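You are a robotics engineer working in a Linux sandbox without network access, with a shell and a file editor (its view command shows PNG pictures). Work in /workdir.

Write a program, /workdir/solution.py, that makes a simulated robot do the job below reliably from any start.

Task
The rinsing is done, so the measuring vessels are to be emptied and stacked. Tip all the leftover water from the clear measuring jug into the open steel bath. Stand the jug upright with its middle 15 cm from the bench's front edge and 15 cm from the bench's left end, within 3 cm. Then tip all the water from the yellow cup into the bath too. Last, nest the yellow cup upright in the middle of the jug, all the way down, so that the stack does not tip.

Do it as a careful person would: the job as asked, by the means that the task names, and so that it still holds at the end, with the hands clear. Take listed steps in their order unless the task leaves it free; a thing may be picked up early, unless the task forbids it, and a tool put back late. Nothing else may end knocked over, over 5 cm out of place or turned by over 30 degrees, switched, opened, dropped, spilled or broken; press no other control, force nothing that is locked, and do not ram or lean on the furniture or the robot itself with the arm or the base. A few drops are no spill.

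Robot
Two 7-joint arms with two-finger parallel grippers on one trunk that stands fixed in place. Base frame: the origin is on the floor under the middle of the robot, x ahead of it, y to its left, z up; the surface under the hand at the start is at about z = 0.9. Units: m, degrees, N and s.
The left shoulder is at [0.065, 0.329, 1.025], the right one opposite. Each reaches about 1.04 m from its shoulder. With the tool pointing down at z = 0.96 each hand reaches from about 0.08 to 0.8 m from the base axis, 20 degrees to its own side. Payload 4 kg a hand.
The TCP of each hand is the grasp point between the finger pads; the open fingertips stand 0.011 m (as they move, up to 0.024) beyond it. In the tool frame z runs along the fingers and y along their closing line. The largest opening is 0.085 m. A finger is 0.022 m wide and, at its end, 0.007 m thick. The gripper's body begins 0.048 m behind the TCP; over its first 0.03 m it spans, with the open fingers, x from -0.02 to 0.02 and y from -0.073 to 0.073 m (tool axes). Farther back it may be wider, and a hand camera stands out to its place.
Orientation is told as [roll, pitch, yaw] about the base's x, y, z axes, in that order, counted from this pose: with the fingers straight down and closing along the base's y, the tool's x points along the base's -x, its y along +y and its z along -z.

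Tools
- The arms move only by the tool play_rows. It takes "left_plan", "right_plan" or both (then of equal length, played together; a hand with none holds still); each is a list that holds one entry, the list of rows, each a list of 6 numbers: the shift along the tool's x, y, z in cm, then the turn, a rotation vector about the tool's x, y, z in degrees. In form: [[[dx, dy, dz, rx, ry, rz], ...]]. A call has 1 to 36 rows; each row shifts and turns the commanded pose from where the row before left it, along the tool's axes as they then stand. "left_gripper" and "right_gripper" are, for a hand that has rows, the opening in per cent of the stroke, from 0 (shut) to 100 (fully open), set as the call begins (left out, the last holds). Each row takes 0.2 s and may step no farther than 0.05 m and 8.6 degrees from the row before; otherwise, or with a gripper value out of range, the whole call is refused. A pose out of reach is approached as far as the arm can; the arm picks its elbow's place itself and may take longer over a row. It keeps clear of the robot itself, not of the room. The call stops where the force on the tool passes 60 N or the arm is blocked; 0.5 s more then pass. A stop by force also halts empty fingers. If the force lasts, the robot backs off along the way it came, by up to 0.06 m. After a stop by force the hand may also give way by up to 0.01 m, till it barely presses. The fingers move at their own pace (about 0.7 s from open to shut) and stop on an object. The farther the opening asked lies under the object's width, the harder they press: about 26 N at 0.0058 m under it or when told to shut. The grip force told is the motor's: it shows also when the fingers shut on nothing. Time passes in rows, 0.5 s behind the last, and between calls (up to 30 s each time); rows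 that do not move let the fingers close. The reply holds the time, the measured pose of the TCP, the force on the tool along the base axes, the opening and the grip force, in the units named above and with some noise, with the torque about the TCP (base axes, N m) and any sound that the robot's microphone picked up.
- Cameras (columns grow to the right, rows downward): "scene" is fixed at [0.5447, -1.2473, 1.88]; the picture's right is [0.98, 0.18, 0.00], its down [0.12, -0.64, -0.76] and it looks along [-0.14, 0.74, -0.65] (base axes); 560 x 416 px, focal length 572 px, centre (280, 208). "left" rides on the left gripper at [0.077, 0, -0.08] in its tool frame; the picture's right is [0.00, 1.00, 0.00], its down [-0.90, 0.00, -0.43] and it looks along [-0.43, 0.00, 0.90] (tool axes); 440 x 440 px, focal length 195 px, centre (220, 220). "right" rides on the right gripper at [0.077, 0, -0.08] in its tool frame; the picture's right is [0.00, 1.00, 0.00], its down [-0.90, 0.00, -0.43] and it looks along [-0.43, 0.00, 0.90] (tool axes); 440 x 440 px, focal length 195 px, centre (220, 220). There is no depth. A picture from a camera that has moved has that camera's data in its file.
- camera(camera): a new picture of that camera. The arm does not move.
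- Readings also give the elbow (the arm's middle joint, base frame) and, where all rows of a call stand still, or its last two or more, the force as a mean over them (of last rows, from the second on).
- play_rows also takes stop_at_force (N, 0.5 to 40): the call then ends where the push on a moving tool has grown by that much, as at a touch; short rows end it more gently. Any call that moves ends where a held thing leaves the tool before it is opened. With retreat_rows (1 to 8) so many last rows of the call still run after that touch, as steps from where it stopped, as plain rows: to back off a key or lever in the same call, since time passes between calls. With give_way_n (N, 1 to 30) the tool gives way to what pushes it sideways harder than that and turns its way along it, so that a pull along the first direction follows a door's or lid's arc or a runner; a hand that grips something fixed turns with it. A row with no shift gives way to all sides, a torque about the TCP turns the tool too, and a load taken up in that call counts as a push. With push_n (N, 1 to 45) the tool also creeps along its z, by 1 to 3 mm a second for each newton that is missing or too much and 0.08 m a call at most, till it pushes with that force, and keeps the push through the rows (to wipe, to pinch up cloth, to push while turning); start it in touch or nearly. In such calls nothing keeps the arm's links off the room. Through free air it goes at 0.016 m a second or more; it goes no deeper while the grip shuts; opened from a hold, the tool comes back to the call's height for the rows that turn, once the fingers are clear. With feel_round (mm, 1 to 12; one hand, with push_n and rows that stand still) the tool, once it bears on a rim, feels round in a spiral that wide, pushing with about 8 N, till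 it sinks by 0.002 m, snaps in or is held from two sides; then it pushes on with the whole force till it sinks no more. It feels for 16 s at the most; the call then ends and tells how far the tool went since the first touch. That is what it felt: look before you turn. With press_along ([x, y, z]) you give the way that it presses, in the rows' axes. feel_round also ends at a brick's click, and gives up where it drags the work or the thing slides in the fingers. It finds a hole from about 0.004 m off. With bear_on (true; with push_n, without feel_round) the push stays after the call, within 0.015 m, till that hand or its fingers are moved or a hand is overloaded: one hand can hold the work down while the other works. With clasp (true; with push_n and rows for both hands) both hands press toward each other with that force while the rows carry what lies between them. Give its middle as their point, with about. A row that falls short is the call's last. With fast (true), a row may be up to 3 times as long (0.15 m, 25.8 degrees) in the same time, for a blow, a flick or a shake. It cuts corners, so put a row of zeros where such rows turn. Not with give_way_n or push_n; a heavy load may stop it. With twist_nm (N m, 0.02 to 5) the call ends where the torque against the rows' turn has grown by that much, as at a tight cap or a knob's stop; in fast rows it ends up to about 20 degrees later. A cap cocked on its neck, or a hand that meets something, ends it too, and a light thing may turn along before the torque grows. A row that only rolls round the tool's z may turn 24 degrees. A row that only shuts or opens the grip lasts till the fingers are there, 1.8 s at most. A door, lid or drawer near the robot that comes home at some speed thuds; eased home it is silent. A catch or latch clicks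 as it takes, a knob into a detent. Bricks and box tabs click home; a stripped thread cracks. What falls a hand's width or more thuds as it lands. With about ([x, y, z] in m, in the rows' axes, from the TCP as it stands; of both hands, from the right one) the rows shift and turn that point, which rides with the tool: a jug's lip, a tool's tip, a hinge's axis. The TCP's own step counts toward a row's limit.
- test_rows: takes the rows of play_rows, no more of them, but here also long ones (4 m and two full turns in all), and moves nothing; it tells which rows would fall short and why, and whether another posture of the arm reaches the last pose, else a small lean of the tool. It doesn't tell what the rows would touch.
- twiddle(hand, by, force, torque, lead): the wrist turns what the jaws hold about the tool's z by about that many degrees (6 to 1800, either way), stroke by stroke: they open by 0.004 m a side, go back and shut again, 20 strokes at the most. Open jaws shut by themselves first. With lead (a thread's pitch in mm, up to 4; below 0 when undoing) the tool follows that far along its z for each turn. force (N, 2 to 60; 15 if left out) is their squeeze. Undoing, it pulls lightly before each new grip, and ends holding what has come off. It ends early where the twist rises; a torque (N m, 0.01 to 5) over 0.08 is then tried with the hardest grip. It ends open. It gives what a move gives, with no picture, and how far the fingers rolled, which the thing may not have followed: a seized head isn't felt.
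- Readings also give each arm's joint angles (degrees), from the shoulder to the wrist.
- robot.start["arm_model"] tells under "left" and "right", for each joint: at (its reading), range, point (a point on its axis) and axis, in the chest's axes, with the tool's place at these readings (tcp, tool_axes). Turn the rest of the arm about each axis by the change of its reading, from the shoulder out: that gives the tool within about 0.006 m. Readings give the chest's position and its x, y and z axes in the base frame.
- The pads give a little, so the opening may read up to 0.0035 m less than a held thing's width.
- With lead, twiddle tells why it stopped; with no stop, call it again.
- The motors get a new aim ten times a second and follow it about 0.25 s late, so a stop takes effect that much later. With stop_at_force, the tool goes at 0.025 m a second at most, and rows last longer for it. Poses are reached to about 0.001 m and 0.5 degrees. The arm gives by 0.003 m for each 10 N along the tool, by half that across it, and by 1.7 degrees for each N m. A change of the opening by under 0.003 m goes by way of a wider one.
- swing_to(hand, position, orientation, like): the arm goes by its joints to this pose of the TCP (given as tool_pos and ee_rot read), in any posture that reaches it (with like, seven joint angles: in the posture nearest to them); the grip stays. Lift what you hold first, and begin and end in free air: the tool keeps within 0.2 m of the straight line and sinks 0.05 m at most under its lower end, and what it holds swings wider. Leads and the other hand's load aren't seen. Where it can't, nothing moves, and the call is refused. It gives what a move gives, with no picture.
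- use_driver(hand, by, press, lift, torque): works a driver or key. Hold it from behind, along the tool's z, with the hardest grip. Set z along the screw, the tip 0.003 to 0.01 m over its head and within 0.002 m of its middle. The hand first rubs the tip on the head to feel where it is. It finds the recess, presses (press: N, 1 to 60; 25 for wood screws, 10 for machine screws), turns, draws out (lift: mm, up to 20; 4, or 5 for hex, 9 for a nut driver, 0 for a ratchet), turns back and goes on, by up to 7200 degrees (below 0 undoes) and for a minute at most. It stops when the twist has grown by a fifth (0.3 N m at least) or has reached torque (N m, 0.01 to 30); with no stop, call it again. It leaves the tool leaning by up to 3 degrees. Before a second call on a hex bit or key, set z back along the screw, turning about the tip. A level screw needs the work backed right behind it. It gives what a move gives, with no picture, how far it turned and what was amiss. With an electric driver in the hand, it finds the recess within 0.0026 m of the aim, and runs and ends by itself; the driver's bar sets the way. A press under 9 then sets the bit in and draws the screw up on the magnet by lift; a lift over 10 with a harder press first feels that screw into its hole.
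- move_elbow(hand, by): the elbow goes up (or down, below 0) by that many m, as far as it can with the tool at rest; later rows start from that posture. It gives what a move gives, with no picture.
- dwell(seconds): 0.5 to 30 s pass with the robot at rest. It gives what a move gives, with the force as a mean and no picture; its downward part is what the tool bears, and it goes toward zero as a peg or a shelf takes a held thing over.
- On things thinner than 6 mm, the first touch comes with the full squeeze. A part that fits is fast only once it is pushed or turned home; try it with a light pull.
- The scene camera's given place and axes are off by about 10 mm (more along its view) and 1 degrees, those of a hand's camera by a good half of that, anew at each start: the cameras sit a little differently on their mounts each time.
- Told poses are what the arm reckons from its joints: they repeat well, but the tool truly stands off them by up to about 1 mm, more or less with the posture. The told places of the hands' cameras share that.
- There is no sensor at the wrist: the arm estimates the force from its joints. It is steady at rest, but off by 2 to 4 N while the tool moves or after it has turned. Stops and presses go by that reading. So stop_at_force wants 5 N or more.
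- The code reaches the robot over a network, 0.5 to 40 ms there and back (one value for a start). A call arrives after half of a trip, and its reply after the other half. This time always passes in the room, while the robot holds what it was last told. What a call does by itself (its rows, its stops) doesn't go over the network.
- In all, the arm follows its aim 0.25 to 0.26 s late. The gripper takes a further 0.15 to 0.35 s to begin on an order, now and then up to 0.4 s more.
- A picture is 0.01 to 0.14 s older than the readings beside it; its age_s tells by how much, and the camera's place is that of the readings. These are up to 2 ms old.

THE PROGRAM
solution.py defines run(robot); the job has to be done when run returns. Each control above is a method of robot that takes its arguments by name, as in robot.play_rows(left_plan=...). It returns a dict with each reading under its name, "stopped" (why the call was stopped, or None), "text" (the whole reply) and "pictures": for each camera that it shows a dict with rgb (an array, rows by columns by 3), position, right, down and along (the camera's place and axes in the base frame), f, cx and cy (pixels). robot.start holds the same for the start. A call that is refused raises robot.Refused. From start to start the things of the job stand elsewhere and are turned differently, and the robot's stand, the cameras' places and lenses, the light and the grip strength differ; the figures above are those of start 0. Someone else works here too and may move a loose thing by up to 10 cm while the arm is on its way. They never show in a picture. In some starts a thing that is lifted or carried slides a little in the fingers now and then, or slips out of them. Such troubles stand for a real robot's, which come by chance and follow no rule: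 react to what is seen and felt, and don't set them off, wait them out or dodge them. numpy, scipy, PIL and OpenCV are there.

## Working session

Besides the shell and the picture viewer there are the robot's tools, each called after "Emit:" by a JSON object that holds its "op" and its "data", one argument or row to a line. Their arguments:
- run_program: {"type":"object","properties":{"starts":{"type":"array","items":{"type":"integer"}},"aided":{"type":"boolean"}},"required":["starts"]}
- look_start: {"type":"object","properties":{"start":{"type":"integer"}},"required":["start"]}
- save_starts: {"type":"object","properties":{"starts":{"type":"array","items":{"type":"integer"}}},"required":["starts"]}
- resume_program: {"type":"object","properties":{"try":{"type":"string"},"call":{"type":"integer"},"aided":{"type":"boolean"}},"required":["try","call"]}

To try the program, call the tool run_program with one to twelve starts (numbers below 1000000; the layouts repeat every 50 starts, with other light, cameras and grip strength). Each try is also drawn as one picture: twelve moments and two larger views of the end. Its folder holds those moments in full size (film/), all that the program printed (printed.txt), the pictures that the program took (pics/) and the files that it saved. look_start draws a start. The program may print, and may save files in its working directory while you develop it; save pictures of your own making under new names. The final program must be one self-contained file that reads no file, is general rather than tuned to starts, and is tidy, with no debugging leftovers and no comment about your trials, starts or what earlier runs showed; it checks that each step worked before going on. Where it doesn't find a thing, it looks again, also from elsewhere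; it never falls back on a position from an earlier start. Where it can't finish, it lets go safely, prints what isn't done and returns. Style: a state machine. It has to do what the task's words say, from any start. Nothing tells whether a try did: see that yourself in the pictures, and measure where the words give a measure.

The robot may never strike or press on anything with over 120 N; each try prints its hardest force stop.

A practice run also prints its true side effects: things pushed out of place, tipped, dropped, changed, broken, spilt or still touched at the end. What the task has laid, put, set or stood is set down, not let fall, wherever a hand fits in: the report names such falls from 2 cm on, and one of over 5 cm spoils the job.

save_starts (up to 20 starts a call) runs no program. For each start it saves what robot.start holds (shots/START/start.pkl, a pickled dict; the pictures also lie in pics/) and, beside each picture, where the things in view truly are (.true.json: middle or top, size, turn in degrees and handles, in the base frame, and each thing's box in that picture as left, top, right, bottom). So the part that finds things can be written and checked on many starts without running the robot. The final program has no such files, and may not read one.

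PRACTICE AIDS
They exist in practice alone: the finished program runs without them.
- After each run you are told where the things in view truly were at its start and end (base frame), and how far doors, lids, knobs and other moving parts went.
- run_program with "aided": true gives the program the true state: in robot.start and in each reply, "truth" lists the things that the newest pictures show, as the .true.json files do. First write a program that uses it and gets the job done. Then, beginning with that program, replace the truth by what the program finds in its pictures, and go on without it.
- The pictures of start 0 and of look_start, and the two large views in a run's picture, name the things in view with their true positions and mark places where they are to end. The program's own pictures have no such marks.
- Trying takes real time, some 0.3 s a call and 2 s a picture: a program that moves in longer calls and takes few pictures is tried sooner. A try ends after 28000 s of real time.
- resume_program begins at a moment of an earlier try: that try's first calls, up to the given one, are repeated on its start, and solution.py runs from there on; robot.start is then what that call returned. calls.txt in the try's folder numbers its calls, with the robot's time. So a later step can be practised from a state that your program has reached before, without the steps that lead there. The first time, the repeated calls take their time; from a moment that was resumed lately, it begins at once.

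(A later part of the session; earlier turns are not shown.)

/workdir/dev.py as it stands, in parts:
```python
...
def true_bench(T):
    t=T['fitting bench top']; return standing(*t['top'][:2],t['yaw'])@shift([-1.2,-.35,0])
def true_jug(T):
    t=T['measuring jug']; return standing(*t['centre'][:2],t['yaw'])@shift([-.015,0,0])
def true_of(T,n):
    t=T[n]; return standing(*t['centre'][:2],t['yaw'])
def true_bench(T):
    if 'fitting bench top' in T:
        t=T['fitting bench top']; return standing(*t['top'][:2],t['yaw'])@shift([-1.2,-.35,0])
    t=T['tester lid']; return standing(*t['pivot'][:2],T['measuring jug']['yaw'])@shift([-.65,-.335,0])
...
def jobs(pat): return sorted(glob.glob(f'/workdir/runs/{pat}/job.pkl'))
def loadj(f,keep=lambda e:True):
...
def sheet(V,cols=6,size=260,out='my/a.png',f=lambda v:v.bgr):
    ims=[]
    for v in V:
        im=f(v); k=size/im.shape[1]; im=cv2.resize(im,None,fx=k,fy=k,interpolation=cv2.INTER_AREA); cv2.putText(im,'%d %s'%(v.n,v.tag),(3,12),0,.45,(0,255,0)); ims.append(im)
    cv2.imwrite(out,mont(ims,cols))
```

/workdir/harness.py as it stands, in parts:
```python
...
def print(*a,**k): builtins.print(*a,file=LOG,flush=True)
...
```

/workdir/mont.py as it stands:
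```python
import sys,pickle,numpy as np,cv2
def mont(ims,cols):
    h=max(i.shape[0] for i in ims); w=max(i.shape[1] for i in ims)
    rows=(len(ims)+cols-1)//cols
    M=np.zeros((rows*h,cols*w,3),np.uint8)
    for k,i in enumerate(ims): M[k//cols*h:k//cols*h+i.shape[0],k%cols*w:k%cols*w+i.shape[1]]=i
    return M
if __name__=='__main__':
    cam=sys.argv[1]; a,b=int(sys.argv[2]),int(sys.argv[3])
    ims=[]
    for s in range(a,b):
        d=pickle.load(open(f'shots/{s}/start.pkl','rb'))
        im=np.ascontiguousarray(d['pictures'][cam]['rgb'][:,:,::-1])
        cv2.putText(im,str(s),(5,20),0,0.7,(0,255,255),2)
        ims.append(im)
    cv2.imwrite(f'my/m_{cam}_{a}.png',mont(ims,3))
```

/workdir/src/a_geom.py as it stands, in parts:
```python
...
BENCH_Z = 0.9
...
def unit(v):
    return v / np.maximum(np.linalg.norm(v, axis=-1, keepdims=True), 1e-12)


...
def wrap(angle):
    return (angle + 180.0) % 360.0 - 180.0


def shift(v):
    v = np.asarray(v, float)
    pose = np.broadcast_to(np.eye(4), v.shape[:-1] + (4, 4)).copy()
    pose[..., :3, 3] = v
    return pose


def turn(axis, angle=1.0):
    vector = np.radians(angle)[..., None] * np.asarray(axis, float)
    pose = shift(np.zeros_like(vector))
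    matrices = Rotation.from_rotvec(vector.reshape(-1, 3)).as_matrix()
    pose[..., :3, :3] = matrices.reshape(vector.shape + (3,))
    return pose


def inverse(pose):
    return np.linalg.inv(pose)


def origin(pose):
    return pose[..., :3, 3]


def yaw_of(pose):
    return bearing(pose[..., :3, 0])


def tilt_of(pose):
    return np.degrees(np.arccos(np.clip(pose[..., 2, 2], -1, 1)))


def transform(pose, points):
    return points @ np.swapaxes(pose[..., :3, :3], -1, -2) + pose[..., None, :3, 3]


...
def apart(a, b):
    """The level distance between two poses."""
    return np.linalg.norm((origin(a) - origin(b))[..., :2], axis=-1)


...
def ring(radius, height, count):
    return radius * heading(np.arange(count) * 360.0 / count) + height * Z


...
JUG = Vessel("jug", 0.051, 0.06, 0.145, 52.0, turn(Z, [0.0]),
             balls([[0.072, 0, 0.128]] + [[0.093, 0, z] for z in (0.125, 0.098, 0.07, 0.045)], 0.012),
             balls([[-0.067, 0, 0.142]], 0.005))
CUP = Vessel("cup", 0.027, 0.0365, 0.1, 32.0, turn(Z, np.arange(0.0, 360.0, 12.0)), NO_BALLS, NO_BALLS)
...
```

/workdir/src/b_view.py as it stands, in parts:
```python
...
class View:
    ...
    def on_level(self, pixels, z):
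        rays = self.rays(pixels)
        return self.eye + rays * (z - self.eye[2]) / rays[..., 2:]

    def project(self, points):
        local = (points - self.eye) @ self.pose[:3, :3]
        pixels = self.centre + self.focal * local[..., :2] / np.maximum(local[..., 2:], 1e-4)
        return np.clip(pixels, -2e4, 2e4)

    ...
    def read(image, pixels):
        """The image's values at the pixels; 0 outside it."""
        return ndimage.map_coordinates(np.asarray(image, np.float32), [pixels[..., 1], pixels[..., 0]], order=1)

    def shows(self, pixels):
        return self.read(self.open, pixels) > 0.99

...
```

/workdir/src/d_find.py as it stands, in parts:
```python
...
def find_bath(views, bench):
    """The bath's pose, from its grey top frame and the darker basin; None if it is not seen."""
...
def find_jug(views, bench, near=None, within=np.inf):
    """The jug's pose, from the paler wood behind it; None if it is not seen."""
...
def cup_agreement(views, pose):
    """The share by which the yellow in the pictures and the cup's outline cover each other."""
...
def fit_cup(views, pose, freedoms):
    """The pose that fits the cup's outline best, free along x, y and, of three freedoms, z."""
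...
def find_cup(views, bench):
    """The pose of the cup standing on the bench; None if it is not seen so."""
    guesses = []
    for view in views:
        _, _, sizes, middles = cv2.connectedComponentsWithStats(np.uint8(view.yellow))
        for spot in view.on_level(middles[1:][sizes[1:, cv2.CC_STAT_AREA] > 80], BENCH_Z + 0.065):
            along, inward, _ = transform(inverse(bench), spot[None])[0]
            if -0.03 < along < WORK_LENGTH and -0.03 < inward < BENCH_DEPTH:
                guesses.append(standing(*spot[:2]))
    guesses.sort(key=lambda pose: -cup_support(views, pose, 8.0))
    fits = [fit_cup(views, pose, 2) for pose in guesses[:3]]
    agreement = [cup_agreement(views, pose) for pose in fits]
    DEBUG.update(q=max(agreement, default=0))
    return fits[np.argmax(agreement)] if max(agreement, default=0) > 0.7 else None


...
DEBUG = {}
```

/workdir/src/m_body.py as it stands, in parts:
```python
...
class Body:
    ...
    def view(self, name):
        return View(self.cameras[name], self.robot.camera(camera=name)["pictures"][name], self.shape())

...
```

View /workdir/my/a.png

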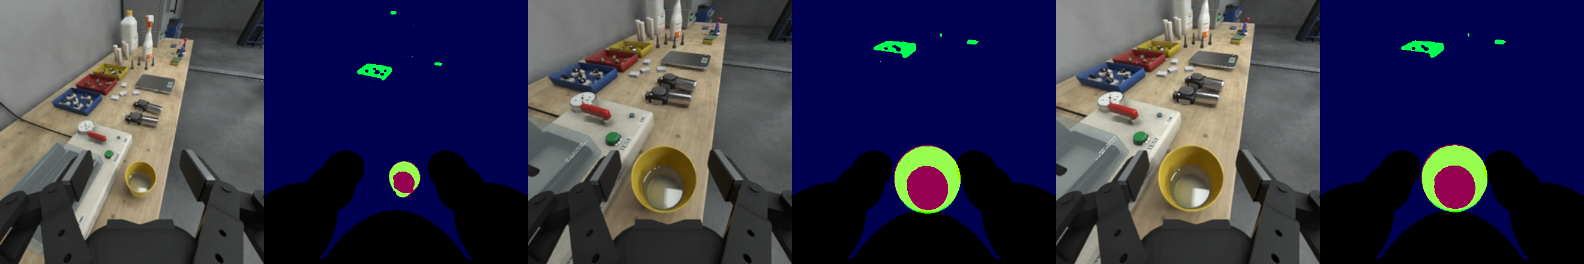

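```bash
cd /workdir && python - <<'EOF'
p='src/d_find.py'; s=open(p).read()
s=s.replace('''        _, _, sizes, middles = cv2.connectedComponentsWithStats(np.uint8(view.yellow))
        for spot in view.on_level(middles[1:][sizes[1:, cv2.CC_STAT_AREA] > 80], BENCH_Z + 0.065):
''','''        blobs = cv2.connectedComponentsWithStats(np.uint8(view.yellow))[2][1:]
        blobs = blobs[blobs[:, cv2.CC_STAT_AREA] > 80]
        middles = blobs[:, :2] + (blobs[:, 2:4] - 1) / 2
        for spot in np.vstack([view.on_level(middles, BENCH_Z + height) for height in (0.06, 0.095)]):
''')
s=s.replace("for pose in guesses[:3]]","for pose in guesses[:4]]")
open(p,'w').write(s)
EOF
cat > t_bench.py <<'EOF'
from dev import *
from multiprocessing import Pool
def groups(V):
    out=[]
    for i,v in enumerate(V):
        if v.tag=='take' and V[i-1].tag!='take': out+=[('hover',[v]),('pre',[V[i+1]])]
        if v.tag=='inspect' and V[i-1].tag!='inspect': out+=[('insp',V[i-2:i+3]),('park',V[i:i+3])]
    return out
def one(f):
    V,B=loadj(f); R=[]
    for tag,G in groups(V):
        T=G[-1].T; tj=true_jug(T); tc=true_of(T,'plastic cup'); n=G[0].e['hold'][1]
        if n=='jug' or tag in('insp','park'):
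            j=find_jug(G,B,tj@shift([.02,.02,0]),.13); q=DEBUG['q']; j2=find_jug(G,B)
            R.append(('jug',tag,f.split('/')[-2],G[0].n,q,*([apart(j,tj)*1000,abs(wrap(yaw_of(j)-yaw_of(tj)))] if j is not None else [999,999]),*([apart(j2,tj)*1000,abs(wrap(yaw_of(j2)-yaw_of(tj)))] if j2 is not None else [999,999])))
        if n=='cup' or tag in('insp','park'):
            c=find_cup(G,B); R.append(('cup',tag,f.split('/')[-2],G[0].n,DEBUG['q'],apart(c,tc)*1000 if c is not None else 999,0,0,0))
    return R
if __name__=='__main__':
    R=sum(Pool(2).map(one,jobs(sys.argv[1])),[])
    for k in sorted({r[:2] for r in R}):
        S=[r for r in R if r[:2]==k]; a=np.array([r[4:] for r in S]); print(k,len(S),'qmin %.2f'%a[:,0].min(),'med',np.median(a,0).round(2),'max',a.max(0).round(1))
        for r in S:
            if r[5]>5 or r[6]>10 or r[7]>8 or r[8]>12: print('     ',r[2],r[3],np.round(r[4:],2))
EOF
export OMP_NUM_THREADS=1; time python t_bench.py '0[01][09]*'
```

```text
('cup', 'hover') 32 qmin 0.83 med [0.94 1.33 0.   0.   0.  ] max [1.  2.6 0.  0.  0. ]
('cup', 'insp') 46 qmin 0.70 med [0.89 1.23 0.   0.   0.  ] max [0.9 3.4 0.  0.  0. ]
('cup', 'park') 46 qmin 0.50 med [0.88 1.5  0.   0.   0.  ] max [  0.9 999.    0.    0.    0. ]
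      009_start0 147 [  0.68 999.     0.     0.     0.  ]
      010_start1 106 [  0.69 999.     0.     0.     0.  ]
      010_start11 106 [  0.51 999.     0.     0.     0.  ]
      010_start2 106 [  0.68 999.     0.     0.     0.  ]
      010_start3 123 [  0.66 999.     0.     0.     0.  ]
      010_start6 145 [  0.65 999.     0.     0.     0.  ]
      010_start7 122 [  0.5 999.    0.    0.    0. ]
('cup', 'pre') 32 qmin 0.89 med [0.97 1.41 0.   0.   0.  ] max [ 1. 24.  0.  0.  0.]
      010_start3 88 [ 0.99 11.43  0.    0.    0.  ]
      010_start7 88 [ 0.94 24.04  0.    0.    0.  ]
('jug', 'hover') 15 qmin 0.40 med [0.81 1.42 1.   1.66 1.  ] max [  1.    3.6   6.  457.4 149. ]
      009_start0 24 [ 0.96  0.86  6.    1.41 86.  ]
      010_start10 24 [  0.8    1.73   1.   419.74  85.  ]
      010_start2 24 [  0.72   0.69   1.   457.4   61.  ]
      010_start4 24 [  0.51   1.28   1.   278.79 143.  ]
      010_start6 55 [  0.57   1.42   1.     1.36 149.  ]
('jug', 'insp') 46 qmin 0.39 med [0.6  1.86 1.   1.83 1.  ] max [  0.7   4.6   8.    5.  142. ]
      009_start0 95 [  0.66   2.17   8.     1.86 134.  ]
      009_start0 143 [  0.46   0.38   2.     0.34 142.  ]
('jug', 'park') 46 qmin 0.53 med [0.63 2.18 1.   2.18 1.5 ] max [  0.7   4.7   8.    5.  144. ]
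      009_start0 99 [  0.69   2.36   8.     2.03 134.  ]
      009_start0 122 [  0.67   1.39   6.     4.28 142.  ]
      009_start0 147 [  0.58   1.97   4.     0.71 144.  ]
      010_start11 106 [ 0.53  1.71  1.    0.51 29.  ]
('jug', 'pre') 15 qmin 0.42 med [0.79 2.16 1.   2.45 1.  ] max [  1.    4.1   4.    4.1 176. ]
      009_start0 106 [  0.65   1.53   4.     2.63 176.  ]
      010_start6 57 [  0.63   1.97   1.     1.99 149.  ]
real	1m7.818s
user	2m3.595s
sys	0m0.680s
```

```bash
cd /workdir && cat > t_water.py <<'EOF'
from dev import *
from multiprocessing import Pool
def feat(v,pose,vessel):
    def med(pts):
        px=v.project(transform(pose,pts)); sh=v.shows(px)
        return np.median(v.read(v.warmth,px)[sh]) if sh.mean()>.3 else np.nan
    if vessel is JUG: return med(np.vstack([ring(r,.008,24) for r in(.015,.03,.04)])),med(ring(.064,0,48))
    return med(np.vstack([ring(r,.025,24) for r in(.008,.015,.021)])),med(ring(.033,.088,48))
def one(f):
    V,B=loadj(f); R=[]; pours=0
    for i,v in enumerate(V):
        if v.tag=='pour': pours+=.5
        e=v.e
        if not e['hold'] or e['name']!=e['hold'][0] or v.tag not in('take','set_down','pour'): continue
        h,n,g=e['hold']; ves=JUG if n=='jug' else CUP; held=e['widths'][h]<(0.015 if n=='jug' else 0.076)
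        if n=='cup' and tilt_of(g)>179: continue
        pose=e['tools'][h]@inverse(g) if held else true_jug(v.T) if n=='jug' else true_of(v.T,'plastic cup')
        if n=='jug' and v.tag=='pour': continue
        R.append((n,'full' if pours<(1 if n=='jug' else 2) else 'dry',v.tag if v.tag=='pour' else 'held' if held else 'near' if e['tools'][h][2,3]<1.15 else 'hover',*feat(v,pose,ves)))
    return R
if __name__=='__main__':
    R=sum(Pool(2).map(one,jobs(sys.argv[1])),[])
    for k in sorted({r[:3] for r in R},key=lambda k:(k[0],k[2],k[1])):
        a=np.array([r[3:] for r in R if r[:3]==k]); print(*k,'in',np.sort(a[:,0]).round(2)[[0,1,len(a)//2,-2,-1]],'ratio',np.sort(a[:,0]/a[:,1]).round(2)[[0,1,len(a)//2,-2,-1]])
EOF
export OMP_NUM_THREADS=1; python t_water.py '0[01][09]*'
```

```text
cup dry held in [4.11 4.91 5.63 6.45 6.53] ratio [0.88 0.98 1.17 1.4  1.43]
cup full held in [0.32 0.39 1.2  1.52 1.62] ratio [0.08 0.08 0.27 0.39 0.4 ]
cup dry hover in [2.69 3.55 5.57 6.55 6.66] ratio [0.69 0.87 1.34 1.43 1.53]
cup full hover in [0.15 0.66 0.82 1.41 1.64] ratio [0.04 0.17 0.22 0.34 0.36]
cup dry near in [4.31 5.06 5.74 6.39 6.5 ] ratio [1.03 1.1  1.3  1.38 1.46]
cup full near in [0.18 0.2  0.97 1.37 1.45] ratio [0.05 0.05 0.22 0.32 0.33]
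cup dry pour in [2.3  2.37 2.89 3.57 3.61] ratio [0.55 0.55 0.72 0.84 0.97]
cup full pour in [0.4  0.45 0.84 1.57 2.1 ] ratio [0.1  0.11 0.23 0.43 0.51]
jug dry held in [0.37 0.39 0.71  nan  nan] ratio [0.44 0.47 0.8   nan  nan]
jug full held in [0.2  0.21 0.47  nan  nan] ratio [0.25 0.29 0.55  nan  nan]
jug dry hover in [0.76 0.77 0.89  nan  nan] ratio [0.93 0.93 1.13  nan  nan]
jug full hover in [0.49 0.5  0.6   nan  nan] ratio [0.54 0.6  0.94  nan  nan]
jug dry near in [0.67 0.74 0.89  nan  nan] ratio [0.74 0.88 1.02  nan  nan]
jug full near in [0.45 0.47  nan  nan  nan] ratio [0.44 0.54  nan  nan  nan]
```

```bash
cd /workdir && cat > t_water2.py <<'EOF'
from dev import *
from t_bench import groups
from multiprocessing import Pool
def feat(v,pose):
    def med(pts,q=50):
        px=v.project(transform(pose,pts)); sh=v.shows(px)
        return np.percentile(v.read(v.warmth,px)[sh],q) if sh.mean()>.3 else np.nan
    el=np.degrees(np.arcsin(unit(v.eye-origin(pose))[2]))
    return '%s%2.0f:%.2f/%.2f'%(v.camera.name[0],el,med(np.vstack([ring(r,.008,24) for r in(.015,.03,.04)])),med(ring(.07,0,48),70))
def one(f):
    V,B=loadj(f); G=groups(V); S=[v for v in V if v.tag=='survey'][:3]+G[0][1]+G[1][1]; D=[g for t,g in G if t=='insp'][0]
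    return f.split('/')[-2][9:]+' F '+' '.join(feat(v,true_jug(v.T)) for v in S)+'  D '+' '.join(feat(v,true_jug(D[-1].T)) for v in D[2:]+D[1::-1])
if __name__=='__main__':
    for r in Pool(2).map(one,jobs(sys.argv[1])): print(r)
EOF
export OMP_NUM_THREADS=1; python t_water2.py '0[01][09]*'
```

```text
0 F s46:0.30/1.09 l32:0.31/1.09 r67:0.27/1.07 r74:0.49/1.05 r73:0.45/1.04  D s44:0.61/1.06 l36:0.70/1.00 r60:0.60/1.10 r79:0.77/1.00 r75:0.76/1.01
5 F s59:0.38/1.06 l47:0.38/0.93 r40:0.37/1.08 l81:0.60/0.84 l78:nan/0.75  D s58:0.61/1.06 l50:0.66/0.81 r38:0.65/1.12 l81:0.93/0.81 l78:nan/0.80
1 F s46:0.51/1.05 l46:0.31/0.97 r39:0.34/1.07 l79:0.60/1.01 l75:0.60/1.04  D s46:0.77/1.03 l48:0.67/0.85 r37:0.61/1.12 l78:0.90/1.03 l75:0.89/1.04
10 F s42:0.30/0.93 l53:0.16/0.87 r31:0.26/0.96 l89:nan/0.81 l76:nan/0.95  D s44:0.70/1.03 l47:0.70/0.89 r40:0.67/1.11 l80:0.85/0.90 l76:nan/0.95
11 F s51:0.31/1.06 l47:-0.10/0.92 r40:0.31/1.07 l81:nan/1.03 l78:nan/1.01  D s50:0.54/1.04 l47:0.64/0.89 r39:0.56/1.12 l81:nan/1.01 l78:nan/0.92
2 F s38:0.34/1.08 l44:0.37/0.98 r41:0.32/0.98 l80:nan/0.78 l77:nan/0.75  D s39:0.63/1.06 l46:0.61/0.83 r41:0.62/1.14 l80:nan/1.02 l77:nan/0.96
3 F s58:0.41/1.06 l43:0.38/0.95 r44:0.40/1.07 l80:nan/1.01 l77:nan/0.99  D s57:0.62/1.04 l46:0.67/0.84 r41:0.66/1.11 l81:nan/0.98 l78:nan/0.95
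4 F s61:0.37/1.05 l35:0.37/0.96 r49:0.36/1.09 r81:0.57/0.76 r78:nan/0.83  D s51:0.70/1.02 l47:0.69/0.87 r37:0.69/1.14 r81:nan/0.93 r78:nan/0.90
6 F s41:0.30/1.09 l50:0.36/0.89 r38:0.29/1.07 l80:nan/1.05 l77:nan/1.01  D s44:0.64/1.03 l46:0.67/0.86 r40:0.62/1.15 l81:0.85/0.95 l78:nan/0.93
7 F s49:0.32/1.06 l53:0.30/0.81 r35:0.25/1.08 l75:0.50/1.01 l70:0.47/1.07  D s50:0.64/1.04 l53:0.57/0.83 r37:0.58/1.14 l75:0.89/1.02 l70:0.89/1.07
8 F s55:0.36/1.05 l45:0.35/0.88 r41:0.32/1.04 l86:0.53/0.82 l71:0.50/1.01  D s51:0.68/1.06 l52:0.59/0.78 r36:0.62/1.12 l75:0.91/1.03 l71:0.89/1.03
9 F s55:0.31/1.05 l53:0.39/0.90 r36:0.27/1.06 l74:0.52/1.02 l69:0.51/1.01  D s55:0.63/1.06 l49:0.67/0.83 r37:0.69/1.14 l72:0.91/1.07 l66:0.67/1.09
```

```bash
cd /workdir && cat > t_b2.py <<'EOF'
from dev import *
from t_bench import groups
from multiprocessing import Pool
def one(f):
    V,B=loadj(f); G=groups(V); S=[v for v in V if v.tag=='survey']; T=S[-1].T; tj=true_jug(T); tb=true_of(T,'ultrasonic bath')
    j=find_jug(S,B); h=DEBUG['handle']; far=np.abs(wrap(DEBUG['yaws']-yaw_of(tj)))>25
    out=[f.split('/')[-2][9:],'q%.2f h%.1f/%.1f'%(DEBUG['q'],h.max(),h[far].max()),'goal %.1f'%(1000*apart(B@shift([.15,.15,0]),true_bench(V[-1].T)@shift([.15,.15,0])))]
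    P=[g for t,g in G if t=='park'][0]; H=[g for t,g in G if t=='pre'][0]
    for views in (S,P,H):
        tj=true_jug(views[-1].T); qs=[]
        for d in ([.2,0,0],[0,.2,0],[.14,.14,0]):
            find_jug(views,B,shift(B[:3,:3]@d)@tj,.13); qs.append(DEBUG['q']*(DEBUG['shown']>1))
        out.append('false %.2f'%max(qs))
    for views in (S,P,P[:2],P[::2]):
        b=find_bath(views,B); out.append('None' if b is None else 'B %.0f/%.0f'%(1000*apart(b,tb),(yaw_of(b)-yaw_of(tb)+90)%180-90))
    return ' '.join(out)
if __name__=='__main__':
    for r in Pool(2).map(one,jobs(sys.argv[1])): print(r)
EOF
export OMP_NUM_THREADS=1; python t_b2.py '0[01][09]*'
```

```text
0 q0.80 h5.9/1.8 goal 2.3 false 0.27 false 0.31 false 0.28 B 1/-0 B 2/0 B 2/1 B 2/0
5 q0.81 h3.3/0.8 goal 2.6 false 0.14 false 0.20 false 0.18 B 1/-0 B 1/-0 B 1/-0 B 2/-0
1 q0.70 h3.3/0.9 goal 3.5 false 0.20 false 0.25 false 0.21 B 2/1 B 2/0 B 2/0 B 2/1
10 q0.76 h5.0/0.8 goal 1.0 false 0.25 false 0.16 false 0.28 B 1/-0 B 2/-0 B 1/-0 B 2/0
11 q0.82 h4.1/0.9 goal 1.7 false 0.23 false 0.28 false 0.27 B 2/0 B 2/0 B 2/0 B 2/0
2 q0.68 h2.4/0.6 goal 2.9 false 0.10 false 0.25 false 0.23 B 4/-1 B 4/-1 B 2/-0 B 5/-0
3 q0.81 h3.6/0.7 goal 2.7 false 0.20 false 0.22 false 0.18 B 3/0 B 4/0 B 3/0 B 4/0
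4 q0.65 h4.0/1.5 goal 3.4 false 0.24 false 0.25 false 0.42 B 2/-0 B 2/-0 B 2/-0 B 4/-0
6 q0.64 h2.4/0.6 goal 3.3 false 0.13 false 0.22 false 0.20 B 5/0 B 6/1 B 6/1 B 7/0
7 q0.79 h3.4/0.7 goal 2.4 false 0.26 false 0.31 false 0.11 B 2/-0 B 2/-0 B 2/-0 B 3/-0
8 q0.88 h4.7/1.2 goal 2.0 false 0.33 false 0.25 false 0.16 B 1/0 B 1/-0 B 2/-0 B 1/-0
9 q0.63 h2.1/0.6 goal 1.4 false 0.22 false 0.27 false 0.20 B 2/0 B 3/1 B 2/0 B 3/1
```

```bash
cd /workdir && cat > t_b3.py <<'EOF'
from dev import *
from multiprocessing import Pool
def one(f):
    V,B=loadj(f); N=[v for v in V if v.tag=='nest']
    if not N: return ''
    T=V[-1].T; tc=true_of(T,'plastic cup')@shift([0,0,.004]); out=[f.split('/')[-2][9:]]
    for views in (N[-2:],N[-2:]+V[-3:],N[-1:]+V[-3:]):
        c=fit_cup(views,shift([.006,-.006,.008])@tc,3); out+=[str((1000*(origin(c)-origin(tc))).round()),'%.2f'%cup_agreement(N[-1:],c)]
    out.append('tilted:')
    for ax in (X,Y):
        c=fit_cup(N[-1:]+V[-3:],tc@turn(ax,15.),3); out+=[str((1000*(origin(c)-origin(tc))).round()),'%.2f'%cup_agreement(N[-1:],c)]
    return ' '.join(out)
if __name__=='__main__':
    for r in Pool(2).map(one,jobs(sys.argv[1])): print(r)
    V,B=loadj(jobs('010_start7')[0]); N=[v for v in V if v.tag=='nest']; sheet(N+V[-3:])
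EOF
export OMP_NUM_THREADS=1; python t_b3.py '0[01][09]*'
```

```text
0 [1. 0. 0.] 0.94 [ 1. -0. -1.] 0.94 [ 0. -0. -1.] 0.94 tilted: [-11. -19.   5.] 0.93 [ 17. -13.   3.] 0.82
5 [ 1. -0.  1.] 0.96 [ 1.  0. -0.] 0.97 [ 1.  0. -0.] 0.97 tilted: [ 16. -12.   3.] 0.82 [13. 18.  2.] 0.87
1 [1. 1. 2.] 0.95 [1. 1. 1.] 0.96 [1. 2. 0.] 0.96 tilted: [-19. -10.   4.] 0.91 [ 10. -14.   4.] 0.82
10 [1. 0. 1.] 0.94 [ 0.  0. -0.] 0.96 [-0.  1. -0.] 0.96 tilted: [ 15. -11.   4.] 0.83 [12. 18.  3.] 0.87
11 [1. 1. 1.] 0.93 [ 1.  1. -0.] 0.94 [ 1.  0. -1.] 0.94 tilted: [-10.  20.   4.] 0.93 [-19. -12.   6.] 0.93
2 [ 1. -4. -1.] 0.93 [ 1. -3. -1.] 0.94 [ 0. -2. -1.] 0.93 tilted: [20.  1.  3.] 0.83 [-2. 19.  4.] 0.93
3 [ 2. -2. -0.] 0.93 [ 1. -2. -1.] 0.95 [ 0. -2. -1.] 0.96 tilted: [ 14. -14.   1.] 0.82 [14. 15.  2.] 0.88
4 [ 1. -1.  1.] 0.96 [ 1. -0. -0.] 0.96 [ 1. -0. -1.] 0.96 tilted: [21.  2.  3.] 0.83 [ 1. 22.  3.] 0.93
6 [ 1. -2.  1.] 0.93 [ 0. -2.  0.] 0.95 [ 0. -2. -0.] 0.94 tilted: [16. 13.  2.] 0.85 [-13.  15.   4.] 0.92
7 [ 1. -0.  0.] 0.95 [ 1. -0. -0.] 0.96 [ 1.  0. -0.] 0.96 tilted: [-11. -19.   6.] 0.90 [ 16. -11.   3.] 0.81

9 [-1. -1. -0.] 0.96 [-1. -1. -0.] 0.96 [-1. -0. -1.] 0.97 tilted: [  6. -18.   3.] 0.82 [17. 10.  2.] 0.86
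```

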